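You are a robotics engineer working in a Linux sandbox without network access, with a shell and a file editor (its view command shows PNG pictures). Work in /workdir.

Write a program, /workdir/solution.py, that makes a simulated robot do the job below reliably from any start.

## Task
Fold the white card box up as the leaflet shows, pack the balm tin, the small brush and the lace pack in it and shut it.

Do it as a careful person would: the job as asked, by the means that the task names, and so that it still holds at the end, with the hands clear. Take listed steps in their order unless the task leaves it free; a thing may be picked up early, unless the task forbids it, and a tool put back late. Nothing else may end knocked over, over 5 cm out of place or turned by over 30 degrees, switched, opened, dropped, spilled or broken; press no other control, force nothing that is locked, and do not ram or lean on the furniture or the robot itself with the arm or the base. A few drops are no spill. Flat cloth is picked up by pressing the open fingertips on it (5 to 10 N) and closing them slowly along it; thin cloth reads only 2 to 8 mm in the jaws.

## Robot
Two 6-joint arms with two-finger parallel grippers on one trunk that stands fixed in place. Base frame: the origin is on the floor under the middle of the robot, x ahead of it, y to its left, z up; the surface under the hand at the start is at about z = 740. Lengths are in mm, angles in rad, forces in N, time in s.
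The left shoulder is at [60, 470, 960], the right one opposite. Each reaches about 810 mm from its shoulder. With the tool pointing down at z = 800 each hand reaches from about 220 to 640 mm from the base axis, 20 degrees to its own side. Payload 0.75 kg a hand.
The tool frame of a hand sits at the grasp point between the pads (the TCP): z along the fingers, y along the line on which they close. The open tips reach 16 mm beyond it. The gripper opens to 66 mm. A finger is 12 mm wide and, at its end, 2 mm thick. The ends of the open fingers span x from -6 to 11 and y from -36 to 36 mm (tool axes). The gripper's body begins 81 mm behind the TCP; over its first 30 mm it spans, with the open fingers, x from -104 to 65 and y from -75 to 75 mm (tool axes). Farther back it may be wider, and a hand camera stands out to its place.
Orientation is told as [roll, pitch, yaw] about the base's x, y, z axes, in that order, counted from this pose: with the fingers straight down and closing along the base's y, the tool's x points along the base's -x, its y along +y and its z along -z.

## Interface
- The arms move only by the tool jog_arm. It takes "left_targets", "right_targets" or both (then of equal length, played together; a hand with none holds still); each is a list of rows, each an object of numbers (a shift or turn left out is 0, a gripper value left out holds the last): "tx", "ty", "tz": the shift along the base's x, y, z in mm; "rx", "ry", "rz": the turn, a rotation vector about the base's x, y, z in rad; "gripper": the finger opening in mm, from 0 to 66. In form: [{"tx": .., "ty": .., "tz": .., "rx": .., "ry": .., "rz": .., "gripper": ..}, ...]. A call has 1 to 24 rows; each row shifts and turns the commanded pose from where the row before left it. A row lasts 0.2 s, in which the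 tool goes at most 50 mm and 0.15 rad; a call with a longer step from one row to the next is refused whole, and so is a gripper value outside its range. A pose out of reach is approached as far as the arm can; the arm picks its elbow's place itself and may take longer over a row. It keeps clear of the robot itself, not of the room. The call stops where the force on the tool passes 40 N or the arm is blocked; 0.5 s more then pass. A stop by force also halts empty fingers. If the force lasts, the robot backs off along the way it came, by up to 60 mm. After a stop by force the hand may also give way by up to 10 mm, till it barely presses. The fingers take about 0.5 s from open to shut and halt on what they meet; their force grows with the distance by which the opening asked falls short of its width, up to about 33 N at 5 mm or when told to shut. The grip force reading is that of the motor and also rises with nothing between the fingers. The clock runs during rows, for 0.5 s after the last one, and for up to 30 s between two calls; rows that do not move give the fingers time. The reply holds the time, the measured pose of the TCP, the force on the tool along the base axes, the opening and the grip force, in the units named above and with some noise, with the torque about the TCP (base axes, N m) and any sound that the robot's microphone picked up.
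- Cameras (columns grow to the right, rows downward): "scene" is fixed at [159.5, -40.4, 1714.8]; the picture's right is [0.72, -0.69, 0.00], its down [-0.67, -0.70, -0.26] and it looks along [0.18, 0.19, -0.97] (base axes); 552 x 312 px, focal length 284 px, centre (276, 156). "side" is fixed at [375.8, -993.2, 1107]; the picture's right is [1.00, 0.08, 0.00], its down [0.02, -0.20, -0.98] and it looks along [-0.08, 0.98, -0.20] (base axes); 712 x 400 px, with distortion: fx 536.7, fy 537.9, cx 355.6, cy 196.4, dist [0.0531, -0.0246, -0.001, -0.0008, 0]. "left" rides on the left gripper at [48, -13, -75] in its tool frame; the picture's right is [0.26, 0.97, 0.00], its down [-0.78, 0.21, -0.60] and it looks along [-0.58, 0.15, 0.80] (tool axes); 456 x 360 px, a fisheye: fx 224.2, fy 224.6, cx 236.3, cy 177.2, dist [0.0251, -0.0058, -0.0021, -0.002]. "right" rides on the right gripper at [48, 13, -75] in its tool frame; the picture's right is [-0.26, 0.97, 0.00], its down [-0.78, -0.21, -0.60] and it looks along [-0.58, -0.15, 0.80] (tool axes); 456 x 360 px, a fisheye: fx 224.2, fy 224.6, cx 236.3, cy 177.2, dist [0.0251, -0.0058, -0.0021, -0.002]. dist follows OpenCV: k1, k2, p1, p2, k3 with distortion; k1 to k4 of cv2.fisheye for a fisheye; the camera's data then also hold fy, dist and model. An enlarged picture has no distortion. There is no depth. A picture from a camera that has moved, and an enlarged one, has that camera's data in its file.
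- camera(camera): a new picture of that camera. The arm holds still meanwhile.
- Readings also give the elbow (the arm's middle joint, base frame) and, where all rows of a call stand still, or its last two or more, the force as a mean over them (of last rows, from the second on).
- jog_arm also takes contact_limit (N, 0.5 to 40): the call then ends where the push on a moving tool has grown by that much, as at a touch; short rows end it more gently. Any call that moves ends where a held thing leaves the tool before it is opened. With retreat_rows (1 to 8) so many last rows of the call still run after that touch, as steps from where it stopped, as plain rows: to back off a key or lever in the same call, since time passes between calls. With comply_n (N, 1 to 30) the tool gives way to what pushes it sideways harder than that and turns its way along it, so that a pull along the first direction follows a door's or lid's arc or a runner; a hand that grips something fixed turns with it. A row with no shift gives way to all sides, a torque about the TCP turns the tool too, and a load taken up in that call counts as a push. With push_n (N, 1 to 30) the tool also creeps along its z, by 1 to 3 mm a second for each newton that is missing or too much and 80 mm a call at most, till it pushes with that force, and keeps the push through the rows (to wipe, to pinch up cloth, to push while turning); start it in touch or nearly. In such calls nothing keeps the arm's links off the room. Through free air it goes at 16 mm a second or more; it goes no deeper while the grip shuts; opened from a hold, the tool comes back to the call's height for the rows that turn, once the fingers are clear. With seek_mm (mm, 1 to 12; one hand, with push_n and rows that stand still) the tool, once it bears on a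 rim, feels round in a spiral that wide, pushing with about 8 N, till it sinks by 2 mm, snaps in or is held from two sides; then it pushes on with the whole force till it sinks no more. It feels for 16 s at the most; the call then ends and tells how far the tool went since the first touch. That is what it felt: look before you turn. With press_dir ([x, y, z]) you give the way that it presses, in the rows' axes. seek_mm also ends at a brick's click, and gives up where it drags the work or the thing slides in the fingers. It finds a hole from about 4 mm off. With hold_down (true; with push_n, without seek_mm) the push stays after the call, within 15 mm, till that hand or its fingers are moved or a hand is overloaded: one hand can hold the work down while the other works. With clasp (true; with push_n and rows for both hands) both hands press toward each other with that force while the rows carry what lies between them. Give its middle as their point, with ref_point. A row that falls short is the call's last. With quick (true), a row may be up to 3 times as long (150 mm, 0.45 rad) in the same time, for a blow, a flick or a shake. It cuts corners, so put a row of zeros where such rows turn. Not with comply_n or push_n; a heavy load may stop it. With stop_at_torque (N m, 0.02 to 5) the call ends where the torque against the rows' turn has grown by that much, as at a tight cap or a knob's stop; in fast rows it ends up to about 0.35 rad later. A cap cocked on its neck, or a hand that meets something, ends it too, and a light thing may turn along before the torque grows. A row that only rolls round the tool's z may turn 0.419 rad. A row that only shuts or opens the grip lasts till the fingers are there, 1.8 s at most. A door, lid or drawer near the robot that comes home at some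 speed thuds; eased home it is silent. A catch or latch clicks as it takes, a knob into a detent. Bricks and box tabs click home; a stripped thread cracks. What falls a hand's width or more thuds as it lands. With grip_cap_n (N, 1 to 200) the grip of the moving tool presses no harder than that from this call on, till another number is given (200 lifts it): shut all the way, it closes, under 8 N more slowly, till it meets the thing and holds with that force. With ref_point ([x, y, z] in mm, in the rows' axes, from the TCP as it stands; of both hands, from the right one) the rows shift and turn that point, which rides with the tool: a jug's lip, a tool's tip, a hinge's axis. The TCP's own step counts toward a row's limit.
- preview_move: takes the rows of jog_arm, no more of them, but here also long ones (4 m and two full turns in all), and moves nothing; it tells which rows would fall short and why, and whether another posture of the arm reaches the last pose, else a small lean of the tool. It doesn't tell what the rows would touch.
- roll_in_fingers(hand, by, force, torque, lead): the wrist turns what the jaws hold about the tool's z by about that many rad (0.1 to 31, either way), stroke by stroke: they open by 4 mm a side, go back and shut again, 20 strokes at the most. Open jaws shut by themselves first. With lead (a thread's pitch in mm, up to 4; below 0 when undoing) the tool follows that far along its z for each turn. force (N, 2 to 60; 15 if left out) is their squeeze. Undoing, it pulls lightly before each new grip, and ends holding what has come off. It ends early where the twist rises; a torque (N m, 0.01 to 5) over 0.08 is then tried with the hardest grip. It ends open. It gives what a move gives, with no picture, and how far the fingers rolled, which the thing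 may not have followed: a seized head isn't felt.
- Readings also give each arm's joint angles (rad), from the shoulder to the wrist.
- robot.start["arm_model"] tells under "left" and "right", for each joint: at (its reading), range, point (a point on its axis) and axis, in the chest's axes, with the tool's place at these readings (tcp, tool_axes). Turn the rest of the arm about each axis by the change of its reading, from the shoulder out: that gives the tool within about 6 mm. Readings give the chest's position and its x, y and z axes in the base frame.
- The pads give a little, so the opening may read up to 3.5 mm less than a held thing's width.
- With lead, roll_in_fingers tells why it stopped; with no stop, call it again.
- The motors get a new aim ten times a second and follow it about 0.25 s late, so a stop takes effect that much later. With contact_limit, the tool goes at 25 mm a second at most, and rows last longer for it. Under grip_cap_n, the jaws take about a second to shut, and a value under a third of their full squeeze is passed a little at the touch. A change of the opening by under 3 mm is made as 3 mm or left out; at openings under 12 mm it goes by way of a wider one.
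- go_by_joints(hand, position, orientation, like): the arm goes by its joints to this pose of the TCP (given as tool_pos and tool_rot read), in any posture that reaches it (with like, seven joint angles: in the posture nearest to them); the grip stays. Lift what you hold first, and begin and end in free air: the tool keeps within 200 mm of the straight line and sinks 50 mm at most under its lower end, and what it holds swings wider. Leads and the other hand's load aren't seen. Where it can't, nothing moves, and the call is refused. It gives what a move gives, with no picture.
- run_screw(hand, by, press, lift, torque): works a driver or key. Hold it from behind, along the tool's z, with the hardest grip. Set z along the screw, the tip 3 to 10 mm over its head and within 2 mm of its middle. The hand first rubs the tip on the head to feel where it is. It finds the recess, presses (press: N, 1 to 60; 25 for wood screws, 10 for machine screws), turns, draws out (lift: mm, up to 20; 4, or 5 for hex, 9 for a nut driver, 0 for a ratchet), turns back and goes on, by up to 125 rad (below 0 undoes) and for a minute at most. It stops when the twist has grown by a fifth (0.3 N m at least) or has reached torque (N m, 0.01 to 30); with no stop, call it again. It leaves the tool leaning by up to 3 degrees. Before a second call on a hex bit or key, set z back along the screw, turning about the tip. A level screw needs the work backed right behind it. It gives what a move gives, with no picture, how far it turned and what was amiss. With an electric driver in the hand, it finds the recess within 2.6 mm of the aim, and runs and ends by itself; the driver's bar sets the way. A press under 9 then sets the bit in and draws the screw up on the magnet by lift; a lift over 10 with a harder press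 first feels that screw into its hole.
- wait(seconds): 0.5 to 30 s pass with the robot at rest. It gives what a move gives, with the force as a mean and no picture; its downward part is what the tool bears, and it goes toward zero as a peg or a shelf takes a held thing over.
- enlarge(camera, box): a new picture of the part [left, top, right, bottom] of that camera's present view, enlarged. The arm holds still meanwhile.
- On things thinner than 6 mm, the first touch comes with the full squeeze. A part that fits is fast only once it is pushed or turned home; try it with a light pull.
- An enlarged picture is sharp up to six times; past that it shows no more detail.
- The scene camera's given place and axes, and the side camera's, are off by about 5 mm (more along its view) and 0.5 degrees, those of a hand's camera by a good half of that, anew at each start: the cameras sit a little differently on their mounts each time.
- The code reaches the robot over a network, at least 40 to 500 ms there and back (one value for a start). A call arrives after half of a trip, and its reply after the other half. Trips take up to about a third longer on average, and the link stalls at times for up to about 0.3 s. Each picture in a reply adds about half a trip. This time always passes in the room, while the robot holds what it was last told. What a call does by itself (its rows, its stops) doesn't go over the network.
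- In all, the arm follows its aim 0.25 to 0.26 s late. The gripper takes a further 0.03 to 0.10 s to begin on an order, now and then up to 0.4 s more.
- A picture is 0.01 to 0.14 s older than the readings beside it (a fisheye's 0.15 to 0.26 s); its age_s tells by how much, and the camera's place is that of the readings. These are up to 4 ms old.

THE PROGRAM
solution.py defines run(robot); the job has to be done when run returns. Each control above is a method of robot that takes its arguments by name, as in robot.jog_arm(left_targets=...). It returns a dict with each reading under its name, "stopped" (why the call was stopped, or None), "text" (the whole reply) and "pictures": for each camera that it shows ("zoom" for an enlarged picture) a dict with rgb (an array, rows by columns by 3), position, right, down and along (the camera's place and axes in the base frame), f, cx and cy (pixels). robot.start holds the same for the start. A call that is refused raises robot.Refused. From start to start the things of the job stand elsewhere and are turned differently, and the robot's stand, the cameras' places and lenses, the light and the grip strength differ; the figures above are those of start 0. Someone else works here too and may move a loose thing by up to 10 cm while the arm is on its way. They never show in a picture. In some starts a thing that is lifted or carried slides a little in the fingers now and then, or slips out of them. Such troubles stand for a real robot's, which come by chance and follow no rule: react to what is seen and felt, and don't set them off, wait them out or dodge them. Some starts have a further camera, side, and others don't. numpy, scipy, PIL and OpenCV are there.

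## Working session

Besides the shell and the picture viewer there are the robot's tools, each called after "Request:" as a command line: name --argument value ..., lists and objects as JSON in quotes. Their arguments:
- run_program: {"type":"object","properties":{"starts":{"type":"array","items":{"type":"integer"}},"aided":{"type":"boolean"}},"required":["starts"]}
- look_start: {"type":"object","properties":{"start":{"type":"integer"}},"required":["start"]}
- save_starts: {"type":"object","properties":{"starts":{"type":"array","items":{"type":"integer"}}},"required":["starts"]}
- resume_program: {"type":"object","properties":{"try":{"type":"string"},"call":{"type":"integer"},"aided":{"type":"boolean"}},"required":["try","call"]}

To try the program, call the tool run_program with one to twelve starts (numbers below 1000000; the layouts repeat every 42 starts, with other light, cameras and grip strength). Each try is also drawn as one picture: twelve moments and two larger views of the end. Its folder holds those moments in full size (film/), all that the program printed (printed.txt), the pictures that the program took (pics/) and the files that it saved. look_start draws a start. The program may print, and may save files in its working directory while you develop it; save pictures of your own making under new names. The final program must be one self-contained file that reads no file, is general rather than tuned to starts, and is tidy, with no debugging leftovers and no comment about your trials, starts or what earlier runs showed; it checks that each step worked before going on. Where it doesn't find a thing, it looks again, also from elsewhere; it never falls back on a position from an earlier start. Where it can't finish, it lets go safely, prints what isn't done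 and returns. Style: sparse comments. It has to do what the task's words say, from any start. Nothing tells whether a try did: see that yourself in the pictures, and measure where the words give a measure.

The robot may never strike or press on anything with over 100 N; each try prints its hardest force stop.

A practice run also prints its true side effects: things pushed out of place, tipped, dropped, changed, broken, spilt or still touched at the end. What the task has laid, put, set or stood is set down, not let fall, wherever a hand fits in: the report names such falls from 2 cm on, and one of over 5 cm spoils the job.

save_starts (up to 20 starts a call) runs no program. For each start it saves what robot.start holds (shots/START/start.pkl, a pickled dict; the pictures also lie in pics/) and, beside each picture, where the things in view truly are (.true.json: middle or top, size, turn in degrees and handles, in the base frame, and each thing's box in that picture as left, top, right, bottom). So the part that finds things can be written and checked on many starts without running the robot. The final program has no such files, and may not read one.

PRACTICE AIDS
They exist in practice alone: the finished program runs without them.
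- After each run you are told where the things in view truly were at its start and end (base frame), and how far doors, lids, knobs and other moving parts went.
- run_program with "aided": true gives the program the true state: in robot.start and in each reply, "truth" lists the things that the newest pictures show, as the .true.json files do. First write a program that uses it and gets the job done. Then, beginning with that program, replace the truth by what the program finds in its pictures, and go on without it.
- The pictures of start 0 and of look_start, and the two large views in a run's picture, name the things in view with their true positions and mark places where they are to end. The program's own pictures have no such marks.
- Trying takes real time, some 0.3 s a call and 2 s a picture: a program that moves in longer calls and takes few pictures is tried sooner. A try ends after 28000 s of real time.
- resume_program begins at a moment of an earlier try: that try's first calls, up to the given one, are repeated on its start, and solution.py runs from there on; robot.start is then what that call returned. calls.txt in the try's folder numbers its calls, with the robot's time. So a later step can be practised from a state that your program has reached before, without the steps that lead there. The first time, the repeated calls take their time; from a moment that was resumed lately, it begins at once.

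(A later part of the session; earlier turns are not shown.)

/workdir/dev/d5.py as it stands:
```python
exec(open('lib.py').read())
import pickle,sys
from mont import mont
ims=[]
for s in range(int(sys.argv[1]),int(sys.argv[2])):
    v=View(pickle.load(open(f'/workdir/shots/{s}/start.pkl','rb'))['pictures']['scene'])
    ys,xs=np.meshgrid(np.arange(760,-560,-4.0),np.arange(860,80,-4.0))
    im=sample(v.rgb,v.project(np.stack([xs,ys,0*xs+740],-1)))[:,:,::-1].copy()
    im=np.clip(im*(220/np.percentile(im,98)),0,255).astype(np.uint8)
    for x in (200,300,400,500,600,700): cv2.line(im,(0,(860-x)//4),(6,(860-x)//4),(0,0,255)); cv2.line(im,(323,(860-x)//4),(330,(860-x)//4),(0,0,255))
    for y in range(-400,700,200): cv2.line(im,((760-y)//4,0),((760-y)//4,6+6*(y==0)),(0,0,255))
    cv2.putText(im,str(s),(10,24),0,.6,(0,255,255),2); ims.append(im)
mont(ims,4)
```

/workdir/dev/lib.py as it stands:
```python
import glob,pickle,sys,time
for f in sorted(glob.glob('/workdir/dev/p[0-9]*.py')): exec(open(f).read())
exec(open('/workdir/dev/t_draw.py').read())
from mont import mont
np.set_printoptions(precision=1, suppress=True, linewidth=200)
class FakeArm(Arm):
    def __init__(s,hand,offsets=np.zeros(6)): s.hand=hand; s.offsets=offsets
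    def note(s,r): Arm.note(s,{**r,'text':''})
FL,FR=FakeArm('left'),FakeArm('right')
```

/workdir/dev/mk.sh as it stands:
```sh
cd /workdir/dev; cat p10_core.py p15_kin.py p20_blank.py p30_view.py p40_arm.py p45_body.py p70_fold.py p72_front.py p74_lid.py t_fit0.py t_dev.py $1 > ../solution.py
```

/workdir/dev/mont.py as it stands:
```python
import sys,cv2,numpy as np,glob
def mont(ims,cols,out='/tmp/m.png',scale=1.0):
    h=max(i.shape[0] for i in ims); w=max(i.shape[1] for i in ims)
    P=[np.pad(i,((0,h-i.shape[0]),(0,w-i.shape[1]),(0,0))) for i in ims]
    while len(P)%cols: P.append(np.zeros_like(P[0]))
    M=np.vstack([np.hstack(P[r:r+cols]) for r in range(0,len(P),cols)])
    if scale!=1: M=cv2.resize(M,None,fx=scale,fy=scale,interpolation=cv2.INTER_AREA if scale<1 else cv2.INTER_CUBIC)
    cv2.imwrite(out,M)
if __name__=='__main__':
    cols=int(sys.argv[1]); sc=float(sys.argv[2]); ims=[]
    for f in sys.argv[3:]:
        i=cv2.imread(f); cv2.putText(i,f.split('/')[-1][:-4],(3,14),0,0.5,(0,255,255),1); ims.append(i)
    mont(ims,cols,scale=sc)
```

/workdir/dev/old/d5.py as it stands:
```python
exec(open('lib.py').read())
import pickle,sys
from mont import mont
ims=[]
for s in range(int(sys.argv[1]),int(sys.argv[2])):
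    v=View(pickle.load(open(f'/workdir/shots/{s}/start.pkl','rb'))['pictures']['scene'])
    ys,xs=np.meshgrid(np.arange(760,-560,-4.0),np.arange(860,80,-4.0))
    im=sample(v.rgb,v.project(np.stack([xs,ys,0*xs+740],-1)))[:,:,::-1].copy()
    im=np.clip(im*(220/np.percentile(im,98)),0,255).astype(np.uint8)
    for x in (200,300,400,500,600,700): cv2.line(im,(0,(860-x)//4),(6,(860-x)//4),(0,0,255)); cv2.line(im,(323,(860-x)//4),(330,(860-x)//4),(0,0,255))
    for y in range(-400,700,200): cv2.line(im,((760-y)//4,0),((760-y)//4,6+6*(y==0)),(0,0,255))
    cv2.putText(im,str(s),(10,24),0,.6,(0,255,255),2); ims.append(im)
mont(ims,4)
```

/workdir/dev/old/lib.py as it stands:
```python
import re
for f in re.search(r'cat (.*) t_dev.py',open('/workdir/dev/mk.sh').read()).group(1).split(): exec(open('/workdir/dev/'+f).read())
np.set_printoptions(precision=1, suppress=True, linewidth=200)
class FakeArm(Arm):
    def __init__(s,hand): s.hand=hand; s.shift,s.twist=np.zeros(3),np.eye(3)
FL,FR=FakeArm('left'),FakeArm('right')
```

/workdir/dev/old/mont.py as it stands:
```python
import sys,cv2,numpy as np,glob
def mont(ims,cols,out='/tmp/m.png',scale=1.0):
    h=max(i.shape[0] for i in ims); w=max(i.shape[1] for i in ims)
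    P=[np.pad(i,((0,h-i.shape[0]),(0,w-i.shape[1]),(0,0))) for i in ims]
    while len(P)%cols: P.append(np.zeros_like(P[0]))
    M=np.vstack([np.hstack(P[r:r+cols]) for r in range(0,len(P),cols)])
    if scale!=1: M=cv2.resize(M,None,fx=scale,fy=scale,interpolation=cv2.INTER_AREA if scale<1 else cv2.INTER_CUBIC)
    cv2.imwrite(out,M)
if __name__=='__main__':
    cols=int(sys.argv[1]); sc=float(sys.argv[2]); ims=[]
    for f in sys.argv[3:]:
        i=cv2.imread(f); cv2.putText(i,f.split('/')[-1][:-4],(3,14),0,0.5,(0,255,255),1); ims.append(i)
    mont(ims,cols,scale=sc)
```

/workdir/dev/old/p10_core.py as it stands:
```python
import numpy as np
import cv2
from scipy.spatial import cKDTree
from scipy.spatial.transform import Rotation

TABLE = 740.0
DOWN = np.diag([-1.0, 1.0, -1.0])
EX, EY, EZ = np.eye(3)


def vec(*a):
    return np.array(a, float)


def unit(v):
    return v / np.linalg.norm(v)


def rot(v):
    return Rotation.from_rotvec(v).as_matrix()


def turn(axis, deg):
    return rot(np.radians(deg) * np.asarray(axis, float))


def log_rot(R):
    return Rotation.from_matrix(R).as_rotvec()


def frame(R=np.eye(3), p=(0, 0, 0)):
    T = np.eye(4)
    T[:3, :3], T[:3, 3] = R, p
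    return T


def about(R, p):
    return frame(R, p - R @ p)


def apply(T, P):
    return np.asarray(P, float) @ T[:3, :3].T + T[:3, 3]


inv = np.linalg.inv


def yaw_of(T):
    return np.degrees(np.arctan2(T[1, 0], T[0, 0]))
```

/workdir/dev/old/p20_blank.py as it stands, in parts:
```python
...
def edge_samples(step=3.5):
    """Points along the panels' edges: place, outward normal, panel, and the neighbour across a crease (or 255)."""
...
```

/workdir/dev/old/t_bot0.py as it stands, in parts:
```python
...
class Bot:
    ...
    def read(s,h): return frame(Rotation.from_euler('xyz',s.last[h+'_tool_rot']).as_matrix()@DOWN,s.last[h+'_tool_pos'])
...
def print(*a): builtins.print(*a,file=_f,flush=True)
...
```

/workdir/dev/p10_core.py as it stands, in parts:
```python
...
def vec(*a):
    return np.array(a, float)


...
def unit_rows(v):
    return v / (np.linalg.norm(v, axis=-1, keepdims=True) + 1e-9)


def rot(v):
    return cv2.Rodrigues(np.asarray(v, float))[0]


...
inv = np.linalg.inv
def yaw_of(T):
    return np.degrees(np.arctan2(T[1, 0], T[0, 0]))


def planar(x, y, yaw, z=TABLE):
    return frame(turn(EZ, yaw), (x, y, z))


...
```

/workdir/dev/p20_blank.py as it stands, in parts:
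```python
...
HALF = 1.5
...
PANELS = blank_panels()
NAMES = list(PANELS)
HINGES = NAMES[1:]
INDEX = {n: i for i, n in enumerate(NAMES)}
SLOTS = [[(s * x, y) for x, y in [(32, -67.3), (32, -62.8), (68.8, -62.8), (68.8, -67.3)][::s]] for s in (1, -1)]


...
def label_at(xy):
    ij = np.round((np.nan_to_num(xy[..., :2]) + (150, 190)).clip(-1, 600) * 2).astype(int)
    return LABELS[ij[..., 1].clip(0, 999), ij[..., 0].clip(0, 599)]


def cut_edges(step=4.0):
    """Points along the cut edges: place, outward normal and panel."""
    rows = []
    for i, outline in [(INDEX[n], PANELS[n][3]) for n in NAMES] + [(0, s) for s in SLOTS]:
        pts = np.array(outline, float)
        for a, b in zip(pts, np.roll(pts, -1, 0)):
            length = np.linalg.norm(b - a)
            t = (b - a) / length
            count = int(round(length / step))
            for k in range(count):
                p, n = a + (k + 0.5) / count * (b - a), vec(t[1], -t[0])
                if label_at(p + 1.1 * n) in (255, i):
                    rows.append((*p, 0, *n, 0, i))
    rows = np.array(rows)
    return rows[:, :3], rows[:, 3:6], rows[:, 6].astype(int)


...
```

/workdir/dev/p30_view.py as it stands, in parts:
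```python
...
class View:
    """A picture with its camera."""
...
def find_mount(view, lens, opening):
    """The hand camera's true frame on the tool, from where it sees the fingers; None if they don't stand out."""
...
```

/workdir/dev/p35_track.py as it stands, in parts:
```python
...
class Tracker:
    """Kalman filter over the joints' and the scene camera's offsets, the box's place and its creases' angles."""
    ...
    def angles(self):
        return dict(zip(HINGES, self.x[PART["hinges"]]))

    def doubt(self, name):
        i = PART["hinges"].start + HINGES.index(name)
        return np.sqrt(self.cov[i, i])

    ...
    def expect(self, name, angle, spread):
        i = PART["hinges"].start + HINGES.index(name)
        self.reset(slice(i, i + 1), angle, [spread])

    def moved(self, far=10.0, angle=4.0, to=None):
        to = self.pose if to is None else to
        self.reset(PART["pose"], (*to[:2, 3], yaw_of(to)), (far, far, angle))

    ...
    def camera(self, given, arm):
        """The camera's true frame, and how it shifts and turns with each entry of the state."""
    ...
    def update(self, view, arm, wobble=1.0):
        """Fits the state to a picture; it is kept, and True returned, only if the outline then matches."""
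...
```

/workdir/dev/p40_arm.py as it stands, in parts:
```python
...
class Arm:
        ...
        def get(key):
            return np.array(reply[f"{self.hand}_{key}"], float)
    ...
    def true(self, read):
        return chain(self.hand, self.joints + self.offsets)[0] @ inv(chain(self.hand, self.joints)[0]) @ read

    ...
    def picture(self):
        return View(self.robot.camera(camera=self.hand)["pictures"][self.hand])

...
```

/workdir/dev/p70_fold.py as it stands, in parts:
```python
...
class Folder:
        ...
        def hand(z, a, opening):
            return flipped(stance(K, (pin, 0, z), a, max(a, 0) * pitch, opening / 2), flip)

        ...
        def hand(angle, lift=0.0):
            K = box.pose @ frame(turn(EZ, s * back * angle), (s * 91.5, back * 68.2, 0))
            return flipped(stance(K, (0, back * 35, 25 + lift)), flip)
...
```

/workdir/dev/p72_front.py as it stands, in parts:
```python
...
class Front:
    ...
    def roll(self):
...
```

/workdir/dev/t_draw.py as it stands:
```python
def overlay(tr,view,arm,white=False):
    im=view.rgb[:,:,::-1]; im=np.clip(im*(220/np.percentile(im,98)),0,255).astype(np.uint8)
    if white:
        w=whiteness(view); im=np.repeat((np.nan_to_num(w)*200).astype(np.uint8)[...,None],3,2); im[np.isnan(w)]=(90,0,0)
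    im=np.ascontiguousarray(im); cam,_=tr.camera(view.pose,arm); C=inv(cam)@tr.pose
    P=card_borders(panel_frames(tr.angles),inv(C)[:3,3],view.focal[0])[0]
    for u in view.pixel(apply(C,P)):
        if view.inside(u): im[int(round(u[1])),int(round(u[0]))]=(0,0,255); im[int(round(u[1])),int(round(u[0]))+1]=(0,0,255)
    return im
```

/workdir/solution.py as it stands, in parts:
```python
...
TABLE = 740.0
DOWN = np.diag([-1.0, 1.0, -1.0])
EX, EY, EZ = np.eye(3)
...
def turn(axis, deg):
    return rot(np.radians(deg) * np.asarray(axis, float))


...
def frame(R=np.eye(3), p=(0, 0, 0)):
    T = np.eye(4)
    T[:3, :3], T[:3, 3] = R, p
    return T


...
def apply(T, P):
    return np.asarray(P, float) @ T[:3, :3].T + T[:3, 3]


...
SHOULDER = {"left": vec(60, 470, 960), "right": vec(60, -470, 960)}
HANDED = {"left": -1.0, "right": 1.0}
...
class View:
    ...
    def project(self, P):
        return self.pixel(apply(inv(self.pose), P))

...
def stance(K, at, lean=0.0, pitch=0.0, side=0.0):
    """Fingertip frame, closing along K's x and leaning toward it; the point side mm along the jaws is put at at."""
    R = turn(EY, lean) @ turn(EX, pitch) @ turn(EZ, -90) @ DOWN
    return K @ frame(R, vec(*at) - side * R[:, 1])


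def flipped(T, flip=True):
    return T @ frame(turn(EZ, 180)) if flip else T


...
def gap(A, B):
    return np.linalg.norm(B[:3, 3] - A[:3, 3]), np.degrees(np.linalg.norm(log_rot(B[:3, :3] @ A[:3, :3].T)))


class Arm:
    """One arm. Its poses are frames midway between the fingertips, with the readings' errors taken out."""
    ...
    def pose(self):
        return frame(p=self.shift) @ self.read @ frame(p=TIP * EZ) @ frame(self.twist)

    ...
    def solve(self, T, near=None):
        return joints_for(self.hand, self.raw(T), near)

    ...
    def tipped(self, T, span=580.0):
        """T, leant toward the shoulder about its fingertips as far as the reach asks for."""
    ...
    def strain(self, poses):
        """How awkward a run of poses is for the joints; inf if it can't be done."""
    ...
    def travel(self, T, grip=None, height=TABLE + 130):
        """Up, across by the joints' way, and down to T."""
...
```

```bash
cd /workdir/dev; ls ../runs | tr '\n' ' '; cat > d2.py <<'E'
exec(open('lib.py').read())
rng=np.random.default_rng(0)
st=pickle.load(open('/workdir/shots/2/start.pkl','rb')); tr=Tracker(); A={}
for h in ('left','right'):
    a=A[h]=FakeArm(h,tr.x[PART[h]]); a.note(st); v=View(st['pictures'][h]); a.lens=inv(a.read)@v.pose; a.mount=find_mount(v,a.lens,a.width)
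ims=[]; seen=set()
for run in sys.argv[1:]:
    L=pickle.load(open(glob.glob(f'/workdir/runs/{run}*')[0]+'/log.pkl','rb')); last=None
    for i,(n,r) in enumerate(L):
        if 'left_joint angles' in r: [a.note(r) for a in A.values()]
        if n!='camera': continue
        h=r['kw']['camera']; v=View(r['pictures'][h]); T=r['true']; first=h not in seen
        tr.moved(10,4,T['pose']@planar(*rng.normal(0,7,2),rng.normal(0,3),0)); ch=[]
        for k in HINGES:
            big=last is not None and abs(T['ang'][k]-last[k])>5 and not first
            if big: ch.append(k)
            tr.expect(k,T['ang'][k]+rng.normal(0,20 if big else 1),25 if big else 2)
        last=T['ang']; t=time.time(); ok=tr.update(v,A[h],1.5); E=inv(T['pose'])@tr.pose
        if ok: seen.add(h)
        bad=[f"{k} {T['ang'][k]:.0f}{tr.angles[k]-T['ang'][k]:+.1f}({tr.doubt(k):.1f})" for k in HINGES if k in ch or abs(tr.angles[k]-T['ang'][k])>3]
        print(run,i,h[0],int(ok),tr.matched.sum(),tr.visible.sum(),E[:2,3],'%.1f'%yaw_of(E),*bad,'%.1fs'%(time.time()-t))
        if not ok or tr.matched.sum()<0.8*tr.visible.sum(): ims+=[overlay(tr,v,A[h]),overlay(tr,v,A[h],1)]
print(np.degrees(tr.x[:12]))
if ims: mont(ims[:12],4,scale=0.85)
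E
python3 d2.py 035 040 041 042
```

```text
003_start3 004_start9 005_start9 006_start9 007_start24 008_start24 009_start9 010_start9 011_start9 012_start9 013_start9 014_start9 015_start9 016_start9 017_start9 018_start9 019_start9 020_start9 021_start9 022_start9 023_start9 024_start9 025_start2 026_start2 027_start2 028_start2 029_start2 030_start2 031_start2 032_start2 033_start2 034_start2 035_start2 036_start2 037_start2 038_start2 039_start2 040_start2 041_start2 042_start2 043_start0 043_start12 043_start17 043_start18 043_start4 043_start9 044_start9 045_start12 045_start17 045_start9 035 3 l 1 129 131 [0.5 0.3] -2.0 1.3s
035 11 r 1 131 133 [-4.2 -4.7] 0.6 1.1s
035 31 l 1 150 150 [-1.6  3.3] -1.5 1.2s
035 49 l 1 196 223 [-1.1  2.2] -1.7 fearL 78-0.3(2.1) 0.9s
035 67 l 1 223 239 [-1.2 -0.1] -0.9 bearL 78+0.4(0.7) 1.1s
035 74 r 1 217 230 [-1.4 -2.3] 0.8 0.8s
035 93 l 1 246 252 [-0.6 -1.4] -1.0 0.8s
035 113 l 1 153 153 [0.5 0.4] -0.4 fearR 80+0.5(1.4) 1.3s
035 130 l 1 153 156 [-0.3  3. ] -1.1 bearR 80+0.8(1.3) 1.3s
035 139 l 1 145 158 [2.2 0.9] -1.2 0.8s
035 161 l 1 144 146 [3.  0.9] -0.7 inner 11-1.0(3.7) 0.8s
035 190 l 1 138 145 [4.3 0.8] -0.5 inner 21+2.6(3.2) 0.8s
035 209 l 1 178 180 [2.1 0.7] -0.9 bearL 78+3.1(2.0) 1.2s
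035 226 r 1 91 93 [-6.1 -3.4] 1.6 0.7s
035 240 r 1 98 100 [-9.5 -3.1] 2.3 front 18-0.4(1.8) sideL 82+0.9(3.3) 1.0s
035 287 r 1 50 72 [-4.7 -3. ] 2.0 front 52-8.3(5.9) top 28+37.4(18.9) inner 72-24.9(17.1) sideL 88-27.8(3.3) fearL 86-29.4(4.6) 2.1s
040 4 l 1 133 136 [-1.1  1. ] -0.4 1.2s
040 20 r 1 132 138 [-2.1 -2.3] 0.8 bearL 49+5.2(25.0) 0.8s
040 33 r 1 151 157 [-3.5 -1.8] 0.7 front 15-0.6(2.1) inner 28+1.1(4.5) 1.0s
040 149 r 0 37 65 [2.1 6.7] -0.3 front 90+8.4(25.0) top 79-7.5(25.0) inner 100+1.4(25.0) sideR 89+12.9(25.0) fearR 90-4.6(25.0) sideL 89+6.4(25.0) fearL 90-21.5(25.0) bearL 62+23.8(25.0) 2.3s
041 11 l 1 124 124 [-0.7  0.3] -0.7 0.7s
041 17 l 1 184 196 [0.4 0.8] -0.7 0.6s
041 30 l 1 191 204 [-0.4 -0.3] -0.8 0.6s
041 45 l 1 195 204 [-0.4 -0.6] -0.8 wingL 10+2.1(2.4) 0.7s
041 68 l 1 188 195 [-1.3  0.3] -0.8 wingL 35+1.4(1.2) 0.7s
041 90 l 1 211 233 [-1.6 -0.8] -0.7 wingL 77+0.1(0.8) 0.7s
041 116 l 1 204 230 [0.1 0.5] 0.1 0.6s
041 142 l 1 208 228 [-0.3 -0.5] 0.0 wingL 88-0.1(0.8) 0.7s
041 147 l 1 99 109 [-1.8  1.2] -0.4 0.6s
041 169 l 1 92 103 [-1.9  2.1] -1.3 0.6s
041 189 l 1 99 112 [-1.9  2.2] -0.4 0.7s
041 207 l 1 104 112 [-1.   1.4] -1.0 0.7s
041 228 l 1 103 111 [0.2 0.8] -0.7 0.7s
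041 249 l 1 97 128 [-1.3  0.2] -0.7 0.6s
041 265 l 1 108 119 [-0.8  0.5] -0.5 0.7s
041 288 l 1 100 116 [-1.2  0. ] -0.7 0.7s
041 310 l 1 103 128 [-0.8  0.1] -0.7 0.7s
041 332 l 1 96 96 [-1.6 -1.3] -0.3 0.7s
041 349 l 1 94 94 [-1.1 -0.6] 0.1 flap 17-1.7(3.6) 0.7s
041 379 l 1 73 73 [-2.3 -1.1] -0.4 flap 31-1.3(2.5) 0.7s
041 406 l 1 86 89 [-2.8 -1.4] -0.5 flap 44-0.9(2.1) 0.7s
042 3 l 1 67 67 [-1.3 -0.9] -0.5 0.6s
042 27 l 1 127 132 [-1.2 -3.6] -0.2 inner 100+18.4(25.0) sideR 89+0.6(2.6) bearR 78-7.0(25.0) sideL 89-0.8(2.7) bearL 63-0.5(3.3) 1.8s
042 45 l 1 124 137 [-1.5 -2.5] -0.7 1.0s
042 61 l 1 137 141 [-1.1 -2.9] -0.0 1.0s
042 77 l 1 132 140 [-1.8 -2.3] -0.3 1.0s
042 82 l 1 107 117 [-1.7 -0.7] -0.6 0.6s
042 105 l 1 104 116 [-0.3 -1.4] -0.1 0.6s
042 126 l 1 107 117 [-0.7 -2.2] -0.0 0.6s
042 152 l 1 114 123 [-0.3 -1.9] -0.8 0.6s
042 171 l 1 105 130 [ 0.4 -1.3] -0.2 0.6s
042 198 l 1 113 119 [-0.2 -1.6] -0.0 0.6s
042 226 l 1 109 119 [-0.6 -1.8] -0.7 0.6s
042 258 l 1 108 123 [ 0.  -1.1] -0.8 wingR 18+3.0(2.6) 0.7s
042 288 l 1 107 114 [-0.6 -0.5] -0.6 wingR 28+2.0(1.7) 0.7s
042 335 l 1 73 92 [ 1.5 -0.8] 0.1 wingR 36+1.1(25.0) 1.1s
042 352 l 1 89 114 [-1.3 -1. ] -0.6 1.1s
042 360 r 0 33 46 [-5.2 -2.2] -2.6 1.0s
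042 387 l 1 132 135 [-0.4 -1.1] 0.5 lid 17+1.4(2.3) fearR 90-12.4(23.5) 0.9s
042 402 l 1 82 84 [-1.6 -1.2] -0.6 lid 8+1.2(2.8) flap 76-1.4(1.0) 1.0s
042 411 r 0 81 139 [-8.3  3.6] -3.2 0.7s
042 488 r 0 12 72 [ 1.2 -8.7] 4.7 lid 39-9.9(25.0) 1.0s
[ 0.4  0.1 -0.  -0.1 -0.2  4.4  0.7  0.1  0.2 -1.7 -0.3  0.3]
```

View /tmp/m.png

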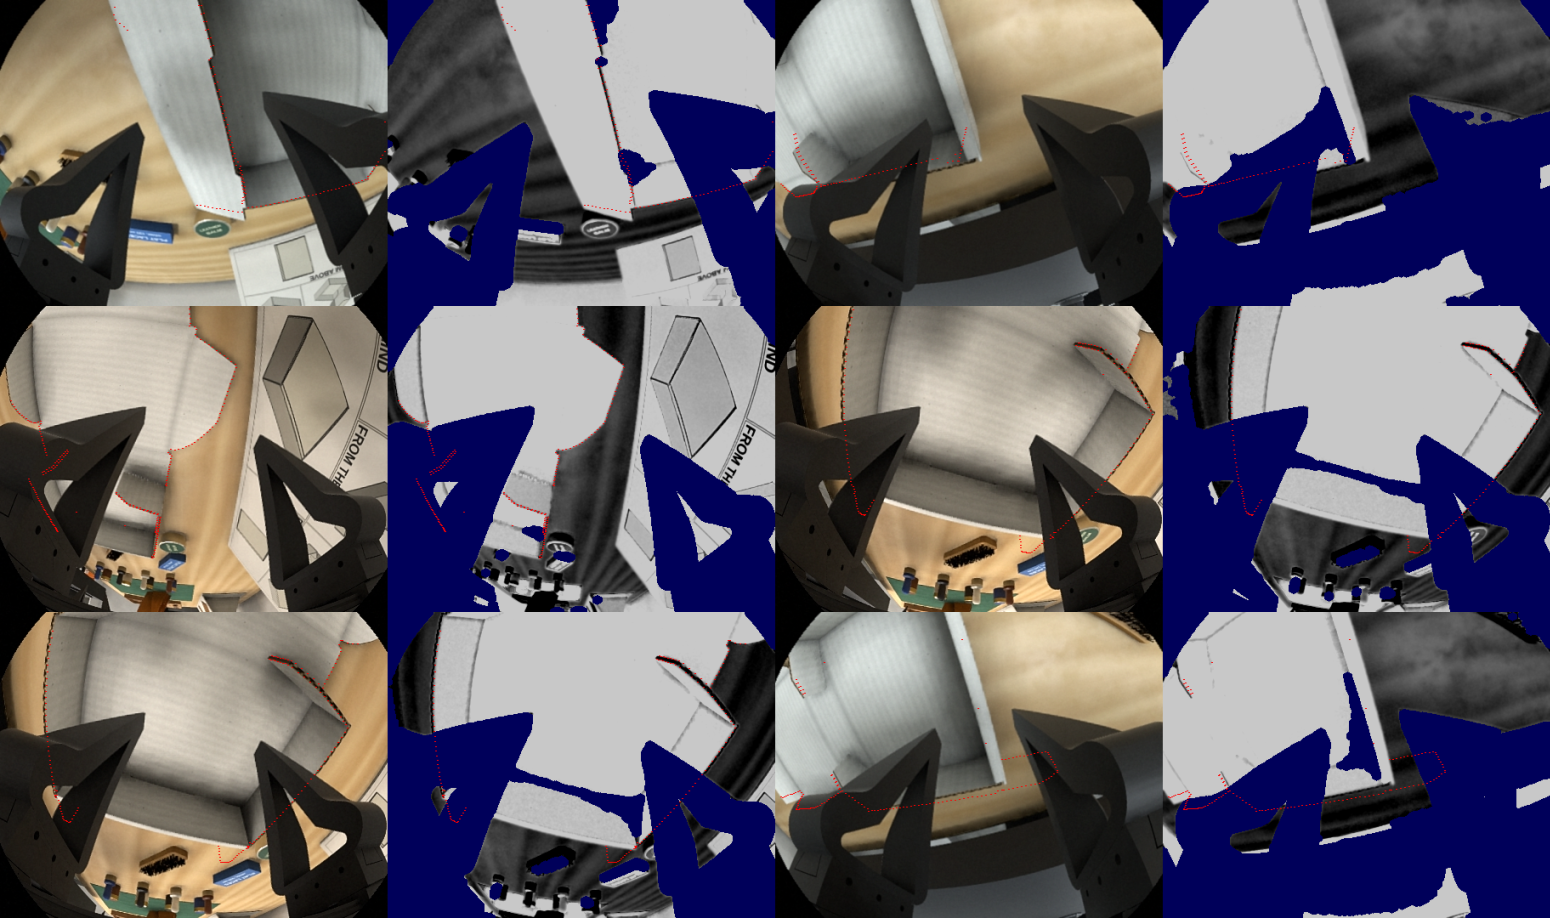

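```bash
cd /workdir/dev; python3 - <<'E'
s=open('p20_blank.py').read()
i=s.index('def cut_edges')
s=s[:i]+'''def edge_samples(step=4.0):
    """Points along the cut edges, and along the creases: place, outward normal and panel."""
    cuts, creases = [], []
    for i, outline in [(INDEX[n], PANELS[n][3]) for n in NAMES] + [(0, s) for s in SLOTS]:
        pts = np.array(outline, float)
        for a, b in zip(pts, np.roll(pts, -1, 0)):
            length = np.linalg.norm(b - a)
            t = (b - a) / length
            count = int(round(length / step))
            for k in range(count):
                p, n = a + (k + 0.5) / count * (b - a), vec(t[1], -t[0])
                beyond = label_at(p + 1.1 * n)
                if beyond in (255, i) or beyond == PARENT[i]:
                    (cuts if beyond in (255, i) else creases).append((*p, 0, *n, 0, i))
    return [(r[:, :3], r[:, 3:6], r[:, 6].astype(int)) for r in map(np.array, (cuts, creases))]


CUT_EDGES, CREASE_LINES = edge_samples()


def first_hit(frames, eye, points, *skip):
    """Along each ray from eye through a point: the share of that way to the first panel that isn't skipped."""
    e = np.einsum("pji,pj->pi", frames[:, :3, :3], eye - frames[:, :3, 3])[:, None]
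    d = (points - eye) @ frames[:, :3, :3]
    t = (np.sign(e[..., 2]) * HALF - e[..., 2]) / np.where(abs(d[..., 2]) < 1e-9, 1e-9, d[..., 2])
    panel = np.arange(len(NAMES))[:, None]
    hit = (t > 0) & (label_at(e + t[..., None] * d) == panel)
    for own in skip:
        hit &= panel != own
    return np.where(hit, t, np.inf).min(0)


def placed(frames, at, out, panel):
    M = frames[panel]
    return np.einsum("nij,nj->ni", M[:, :3, :3], at) + M[:, :3, 3], np.einsum("nij,nj->ni", M[:, :3, :3], out), M[:, :3, 2]


def cut_borders(frames, eye, focal):
    middle, out, up = placed(frames, *CUT_EDGES)
    panel, far, sight = CUT_EDGES[2], np.linalg.norm(eye - middle, axis=1), unit_rows(eye - middle)
    up = up * np.sign(dots(sight, up))
    face, cut = dots(sight, up), dots(sight, out)
    near, rear = middle + HALF * up, middle - HALF * up
    seen = first_hit(frames, eye, near - out, panel) > 1 - 1 / far
    behind = first_hit(frames, eye, np.where(cut > 0, rear + 3.5 * unit_rows(face * out - cut * up), near + 4 * out), panel)
    backed, brown = np.isfinite(behind), 2 * HALF * cut[:, 0] * focal / far > 1.2
    upper = seen & np.where(face[:, 0] > 0.12, brown | ~backed, brown & backed)
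    lower = seen & brown & backed & (behind > 1 + 3 / far)
    along = np.cross(up, out)
    return [[v[upper] for v in (near, along, out - up * (cut > 0), panel)], [v[lower] for v in (rear, along, up, panel)]]


def crease_borders(frames, eye):
    middle, out, up = placed(frames, *CREASE_LINES)
    panel = CREASE_LINES[2]
    into_parent, along = placed(frames, *CREASE_LINES[:2], PARENT[panel])[1], np.cross(up, out)
    off = unit_rows(np.cross(eye - middle, along))
    off *= np.sign(dots(off, out - into_parent))
    rim = (dots(off, out) > -0.05) & (dots(off, into_parent) < 0.05)
    free = np.isinf(first_hit(frames, eye, middle + 2.5 * off)) & np.isinf(first_hit(frames, eye, middle + 6 * off))
    return [v[rim[:, 0] & free] for v in (middle + HALF * off, along, off, PARENT[panel])]


def card_borders(frames, eye, focal):
    """Where a camera sees the white of the card end: place, tangent, the way off the white, and panel."""
    return [np.concatenate(v) for v in zip(*cut_borders(frames, eye, focal), crease_borders(frames, eye))]


'''
s=s.replace("INDEX = {n: i for i, n in enumerate(NAMES)}\n","INDEX = {n: i for i, n in enumerate(NAMES)}\nPARENT = np.array([INDEX.get(PANELS[n][0], 0) for n in NAMES])\n")
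open('p20_blank.py','w').write(s)
s=open('p10_core.py').read()
s=s.replace("def rot(v):","def dots(a, b):\n    return (a * b).sum(-1, keepdims=True)\n\n\ndef rot(v):")
open('p10_core.py','w').write(s)
E
python3 d2.py 035 040 042 | tail -28
```

```text
035 240 r 1 98 100 [-9.6 -3.1] 2.3 front 18-0.4(1.8) sideL 82+0.9(3.3) 1.1s
035 287 r 1 106 153 [-4.5 -2.3] 1.7 front 52-13.8(9.6) top 28+47.1(9.7) inner 72-14.1(25.0) sideL 88-28.3(25.0) fearL 86-16.5(25.0) 2.4s
040 4 l 1 133 136 [-1.   0.9] -0.4 1.1s
040 20 r 1 143 149 [-2.2 -2.2] 0.8 bearL 49+5.2(25.0) 0.8s
040 33 r 1 165 171 [-3.5 -1.6] 0.7 front 15-0.5(1.6) inner 28+0.9(3.5) 1.1s
040 149 r 1 78 108 [ 0.2 -0.4] 0.7 front 90-3.3(0.6) top 79-1.2(17.4) inner 100+10.2(16.9) sideR 89+12.9(25.0) fearR 90-4.6(25.0) sideL 89-1.8(2.0) fearL 90-21.2(2.3) bearL 62+6.0(5.2) 2.9s
042 3 l 1 67 67 [-1.9  1.1] -0.8 0.7s
042 27 l 1 130 132 [ 0.3 -0.1] -0.3 inner 100+18.9(25.0) sideR 89+0.1(2.6) bearR 78-15.3(25.0) sideL 89+0.2(2.7) bearL 63+0.8(3.1) 2.2s
042 45 l 1 130 142 [ 0.9 -1.5] -0.7 1.1s
042 61 l 1 143 148 [-0.3 -1.4] -0.3 1.1s
042 77 l 1 137 146 [-0.8 -1.2] -0.4 1.1s
042 82 l 1 146 173 [-1.1  0.5] -0.6 0.6s
042 105 l 1 145 171 [0.5 1.5] -0.1 0.7s
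042 126 l 1 149 168 [-0.4 -0.1] -0.3 0.6s
042 152 l 1 138 152 [-1.   0.5] -1.3 0.7s
042 171 l 1 145 170 [-1.6  2. ] -0.9 0.7s
042 198 l 1 148 157 [-1.6  1.3] -0.6 0.7s
042 226 l 1 140 157 [-1.7  0.7] -1.3 0.7s
042 258 l 1 139 174 [ 0.6 -0.5] -0.4 wingR 18+0.8(6.1) 0.8s
042 288 l 1 148 165 [-0.   0.8] -0.6 wingR 28+2.2(1.7) 0.8s
042 335 l 1 99 118 [1.1 0.1] -0.1 wingR 36-30.5(25.0) 1.2s
042 352 l 1 116 138 [ 0.6 -0.5] -0.7 1.2s
042 360 r 1 89 104 [-0.9 -1.2] 0.8 1.2s
042 387 l 1 144 158 [ 0.2 -0.9] -0.1 lid 17-0.3(2.4) fearR 90-1.4(24.9) 1.3s
042 402 l 1 99 101 [-1.6 -0.8] -0.7 lid 8-0.4(2.7) flap 76-0.9(1.0) 1.2s
042 411 r 1 104 160 [-1.  -1.2] 0.3 0.8s
042 488 r 0 16 54 [-8.1 -7. ] 3.9 lid 39+6.9(25.0) 1.2s
[ 0.3  0.2 -0.  -0.3 -0.3  4.3  0.9  0.1  0.1 -1.9 -0.3  0.9]
```

```bash
cd /workdir/dev; python3 d5.py 0 20; python3 - <<'E'
import json,glob,collections
names=collections.Counter()
for s in range(40):
    T={}
    for f in glob.glob(f'/workdir/shots/{s}/pics/*.true.json'):
        for t in json.load(open(f))['things']: T[t['name']]=t
    names.update(n for n in T if 'card box' not in n)
    l=T.get('box leaflet')
    if s<8: print(s,l)
print(names)
E
```

```text
0 {'name': 'box leaflet', 'centre': [677.0, 257.0, 873.0], 'size': [420.0, 193.0, 265.0], 'yaw': -88.0, 'tilt': 0, 'foot_top_z': [740.0, 1005.0], 'box': [27, 114, 293, 345]}
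1 None
2 None
3 {'name': 'box leaflet', 'centre': [638.0, 381.0, 873.0], 'size': [420.0, 193.0, 265.0], 'yaw': -93.0, 'tilt': 0, 'foot_top_z': [740.0, 1005.0], 'box': [72, 141, 296, 319]}
4 None
5 None
6 None
7 None
Counter({'balm tin': 40, 'small brush': 40, 'lace pack': 40, 'blue cream dauber': 25, 'black cream dauber': 16, 'brown cream jar': 8, 'white cream dauber': 7, 'white cream jar': 5, 'box leaflet': 4, 'brown cream dauber': 2, 'black cream jar': 1})
```

View /tmp/m.png

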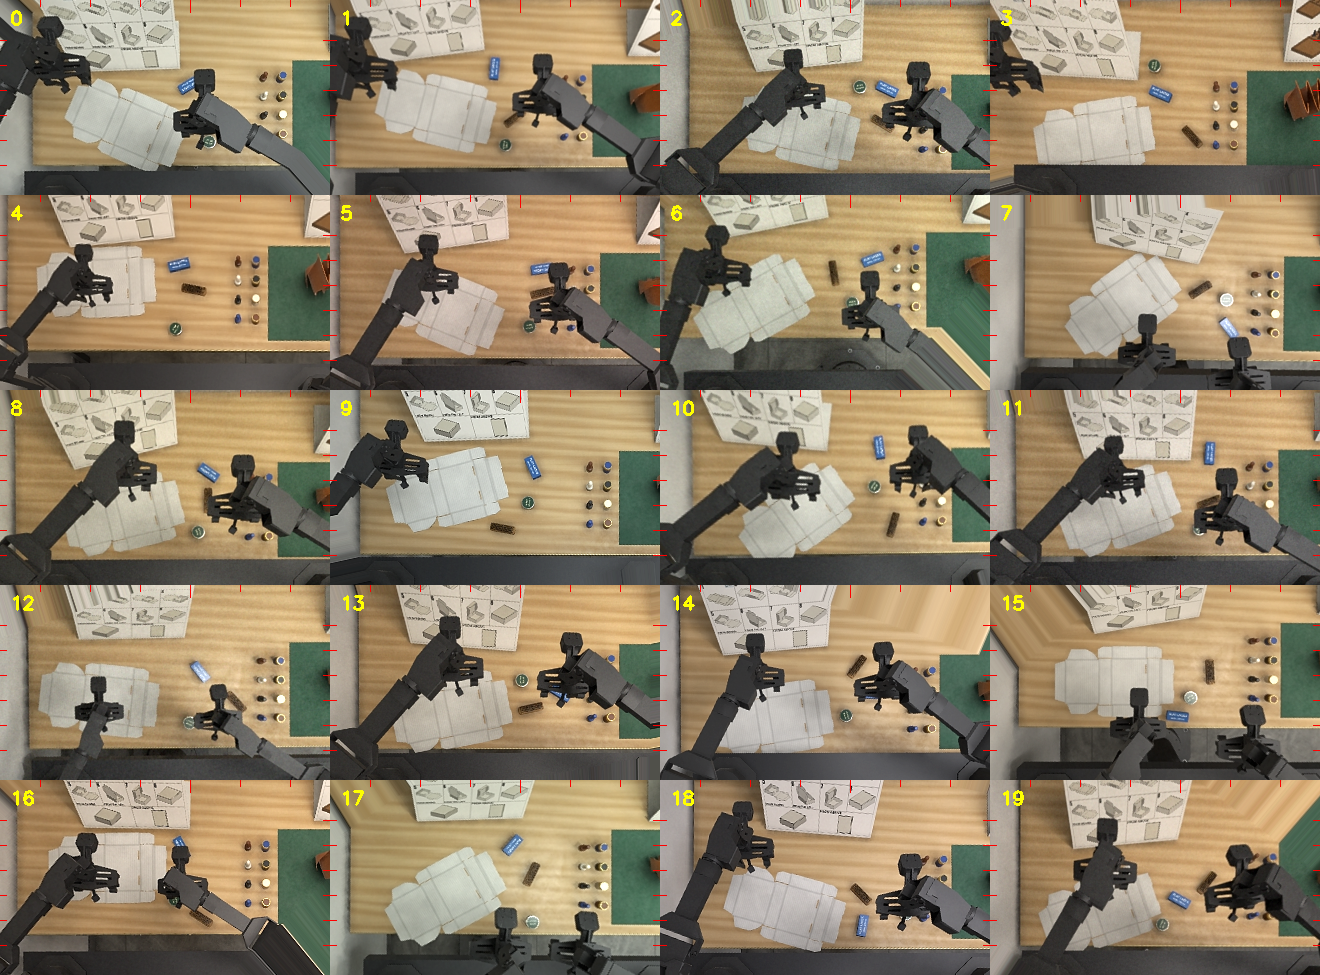

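```bash
cd /workdir/dev; mv p70_fold.py p72_front.py p74_lid.py old/ ; cat > p60_cell.py <<'E'
class Cell:
    """The two arms and what they know of the bench."""

    def __init__(self, robot):
        self.robot, self.box = robot, Tracker()
        self.left, self.right = self.arms = [Arm(robot, hand, self.box.x[PART[hand]]) for hand in SHOULDER]

    def park(self, *arms):
        for arm in arms:
            T = frame(DOWN, (330, -470 * HANDED[arm.hand], TABLE + 300))
            if gap(arm.pose, T)[0] > 40:
                arm.travel(min((T, flipped(T)), key=lambda T: abs(arm.solve(T)[5] - arm.joints[5])), 66)

    def scene(self, middle, across):
        """An enlarged scene picture of so many mm round a point."""
        whole = View(self.robot.start["pictures"]["scene"])
        half = min(across / np.linalg.norm(whole.pose[:3, 3] - middle) * whole.focal[0], whole.h) / 2 * vec(whole.w / whole.h, 1)
        corner = (whole.project(middle) - half).clip(0, vec(whole.w, whole.h) - 2 * half)
        return View(self.robot.enlarge(camera="scene", box=[int(v) for v in (*corner, *corner + 2 * half)])["pictures"]["zoom"])

    def fit_mount(self, arm):
        view = arm.picture()
        arm.lens = inv(arm.read) @ view.pose if arm.lens is None else arm.lens
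        arm.mount = find_mount(view, arm.lens, arm.width) if arm.mount is None else arm.mount
        return view

    def calibrate(self, arm):
        """Looks at the blank from several postures, which shows the offsets of the arm's joints."""
        if arm is self.left:
            views = ((0, 70, 180, 0, 0, 0), (30, -10, 120, 35, 25, 0), (-20, 130, 130, -30, -20, 15), (0, 120, 130, 110, 0, -20),
                     (0, 0, 120, 170, -20, 0))
        else:
            views = ((0, -190, 170, 180, 0, 15), (-40, -170, 130, 140, 20, 15), (40, -170, 130, 215, -15, 15))
        for x, y, z, heading, lean, pitch in views:
            at = apply(self.box.pose, (x, y, z))
            if arm is self.right:
                at[1] = min(at[1], 60)
            arm.travel(arm.tipped(stance(planar(*at[:2], heading, at[2]), (0, 0, 0), lean, pitch)), 66)
            view = self.fit_mount(arm)
            if arm.mount is not None:
                self.box.update(view, arm)


E
cat > t_dev.py <<'E'
import pickle, builtins, atexit, os, glob, traceback
np.set_printoptions(precision=1, suppress=True, linewidth=200)
LOG=[]; TRUE={'ang':{n:0.0 for n in HINGES},'things':{},'pose':np.eye(4),'tb':(0,0,0,0,0)}; DEV={'base':0}
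_f=open('out.txt','w')
def say(*a): builtins.print(*a,file=_f,flush=True)
def save(): pickle.dump(LOG,open('log.pkl','wb'))
atexit.register(save)
SHORT={'white card box '+k:v for k,v in {'back wall':'back','lid':'lid','lid flap':'flap','front wall':'front','wall top':'top','inner wall':'inner','left side':'sideL','right side':'sideR','left front ear':'fearL','right front ear':'fearR','left back ear':'bearL','right back ear':'bearR','left lid wing':'wingL','right lid wing':'wingR'}.items()}
def now(): return f'#{len(LOG)-1}'
class Spy:
    def __init__(s,robot):
        s.r=robot; s.start=robot.start; s.Refused=robot.Refused; DEV.update(spy=s); s.take('start',{},robot.start)
    def take(s,name,k,rep):
        for t in rep.get('truth') or []:
            TRUE['things'][t['name']]=t
            if t['name'] in SHORT: TRUE['ang'][SHORT[t['name']]]=t['now']
            if t['name']=='white card box': TRUE['pose']=frame(turn(EZ,t['yaw']),[*t['centre'][:2],741.5]); TRUE['tb']=(*t['centre'],t['yaw'],t['tilt'])
        LOG.append((name,dict({x:y for x,y in rep.items() if x!='text'},kw=k,pictures=rep.get('pictures',{}),true=dict(pose=TRUE.get('pose'),ang=dict(TRUE['ang']),tb=TRUE.get('tb')))))
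        if rep.get('text') and 'heard' in rep['text']: say(now(),'TEXT',[l[:80] for l in rep['text'].split('\n') if 'heard' in l])
        if rep.get('stopped'): say(now(),'STOP',rep['stopped'][:70])
        return rep
    def __getattr__(s,name): return lambda **k: s.take(name,k,getattr(s.r,name)(**k))
def which(robot):
    for f in glob.glob('/workdir/shots/*/start.pkl'):
        st=pickle.load(open(f,'rb'))
        if np.allclose(st['left_tool_pos'],robot.start['left_tool_pos'],atol=0.6) and np.allclose(st['right_tool_pos'],robot.start['right_tool_pos'],atol=0.6): return int(f.split('/')[-2])
def watch(P,half=55):
    c='side' if 'side' in DEV['spy'].start['pictures'] and DEV.get('cam')!='scene' else 'scene'
    v=View(DEV['spy'].start['pictures'][c]); u=v.project(np.array(P)); a=v.w/v.h; half*=0.6 if c=='scene' else 1
    x=np.clip(u[0]-half*a,0,v.w-2*half*a); y=np.clip(u[1]-half,0,v.h-2*half)
    return DEV['spy'].enlarge(camera=c,box=[int(t) for t in (x,y,x+2*half*a,y+2*half)])
def changes():
    A=TRUE['ang']; last=DEV.setdefault('last',{}); ch={k:v for k,v in A.items() if abs(v-last.get(k,0))>1.5}; last.update(ch)
    return ' '.join(f'{k}={v:.0f}' for k,v in ch.items())+' | '+' '.join('%.0f'%x for x in TRUE['tb'])
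def trace(tag,arm,K=None):
    pic=tag.split()[0] in DEV.get('show',())
    if not pic and tag.split()[0] not in DEV.get('tell',()): return
    if pic: watch(arm.pose[:3,3],DEV.get('half',55))
    T=inv(DEV['job'].box.pose if K is None else K)@arm.pose
    say(now(),tag,T[:3,3],'w%.1f g%.0f Fz%.0f'%(arm.width,arm.squeeze,arm.force[2]),'| '+changes() if pic else '')
_update=Tracker.update
def _logged(s,view,arm,*a,**k):
    before=s.x.copy(),s.cov.copy(); loose=[n for n in HINGES if s.doubt(n)>6]; ok=_update(s,view,arm,*a,**k); E=inv(TRUE['pose'])@s.pose
    LOG[-1][1]['fit']=(before,s.x.copy(),None if arm is None else (arm.hand,arm.joints,arm.lens,arm.mount))
    T=TRUE['ang']; aided=bool(TRUE['things'])
    bad=[f"{n} {s.angles[n]:.0f}"+(f"/{T[n]:.0f}" if aided else '')+(f"?{s.doubt(n):.0f}" if s.doubt(n)>4 else '') for n in HINGES if (n in loose and s.doubt(n)<6) or (aided and abs(s.angles[n]-T[n])>max(4,2*s.doubt(n)))]
    say(now(),'look',arm.hand[0] if arm else 's','ok' if ok else 'BAD',f'{s.matched.sum()}/{s.visible.sum()}','%.0f %.0f %.0f'%tuple(s.x[PART['pose']]),'err %.0f %.0f %.1f'%(*E[:2,3],yaw_of(E)) if aided else '',*bad)
    return ok
Tracker.update=_logged
def _state(s): return {k:v for k,v in s.__dict__.items() if k!='robot'}
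Arm.__getstate__=Cell.__getstate__=_state
def mark(tag):
    n=DEV['base']+len(LOG)-1; say('MARK',tag,'call',n,'|',*[f'{k}={v:.0f}' for k,v in TRUE['ang'].items() if abs(v)>2])
    pickle.dump(dict(job=DEV['job'],call=n,true=TRUE,start=DEV['spy'].start),open(f'mark_{tag}.pkl','wb'))
def fresh(robot,cls):
    DEV['job']=job=cls(Spy(robot)); return job
def resume(robot,path):
    class U(pickle.Unpickler):
        def find_class(s,m,n): return globals()[n] if n in globals() and not m.startswith('numpy') else super().find_class(m,n)
    d=U(open(glob.glob('/workdir/runs/'+path)[0],'rb')).load(); job=DEV['job']=d['job']; DEV['base']=d['call']; TRUE.update(d['true'])
    job.robot=Spy(robot); job.robot.start=d['start']
    for a in job.arms: a.robot=job.robot; a.offsets=job.box.x[PART[a.hand]]
    return job
E
cat > mk.sh <<'E'
cd /workdir/dev; cat p[0-9]*.py t_dev.py $1 > ../solution.py; python3 -m pyflakes ../solution.py 2>/dev/null | head; python3 -m py_compile ../solution.py
E
cat > e1.py <<'E'
def run(robot):
    c=fresh(robot,Cell)
    for a in c.arms: c.fit_mount(a)
    say('mounts',[a.mount is not None for a in c.arms])
    c.park(*c.arms)
    v=View(c.robot.camera(camera='scene')['pictures']['scene']); c.box.moved(70,22,planar(420,250,0)); c.box.update(v,None)
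    c.box.update(c.scene(apply(c.box.pose,(0,55,0)),520),None)
    c.scene(vec(450,-40,TABLE),480)
    for a in c.arms:
        c.calibrate(a); say(np.degrees(a.offsets),np.degrees(np.sqrt(np.diag(c.box.cov)[PART[a.hand]])).round(2).tolist())
        for n in ('balm tin','small brush','lace pack'):
            t=TRUE['things'][n]; p=np.array(t['centre'])
            if (p[1]>20)!=(a is c.left): continue
            T=min([a.tipped(flipped(stance(planar(*p[:2],t['yaw']+90),(0,0,85)),f)) for f in (0,1)],key=lambda T:a.strain([T]))
            a.travel(T,66); v=a.picture(); LOG[-1][1]['item']=(n,t,c.box.camera(v.pose,a)[0])
        c.park(a)
    mark('cal'); save()
E
sh mk.sh e1.py
```

```text
(no output)
```

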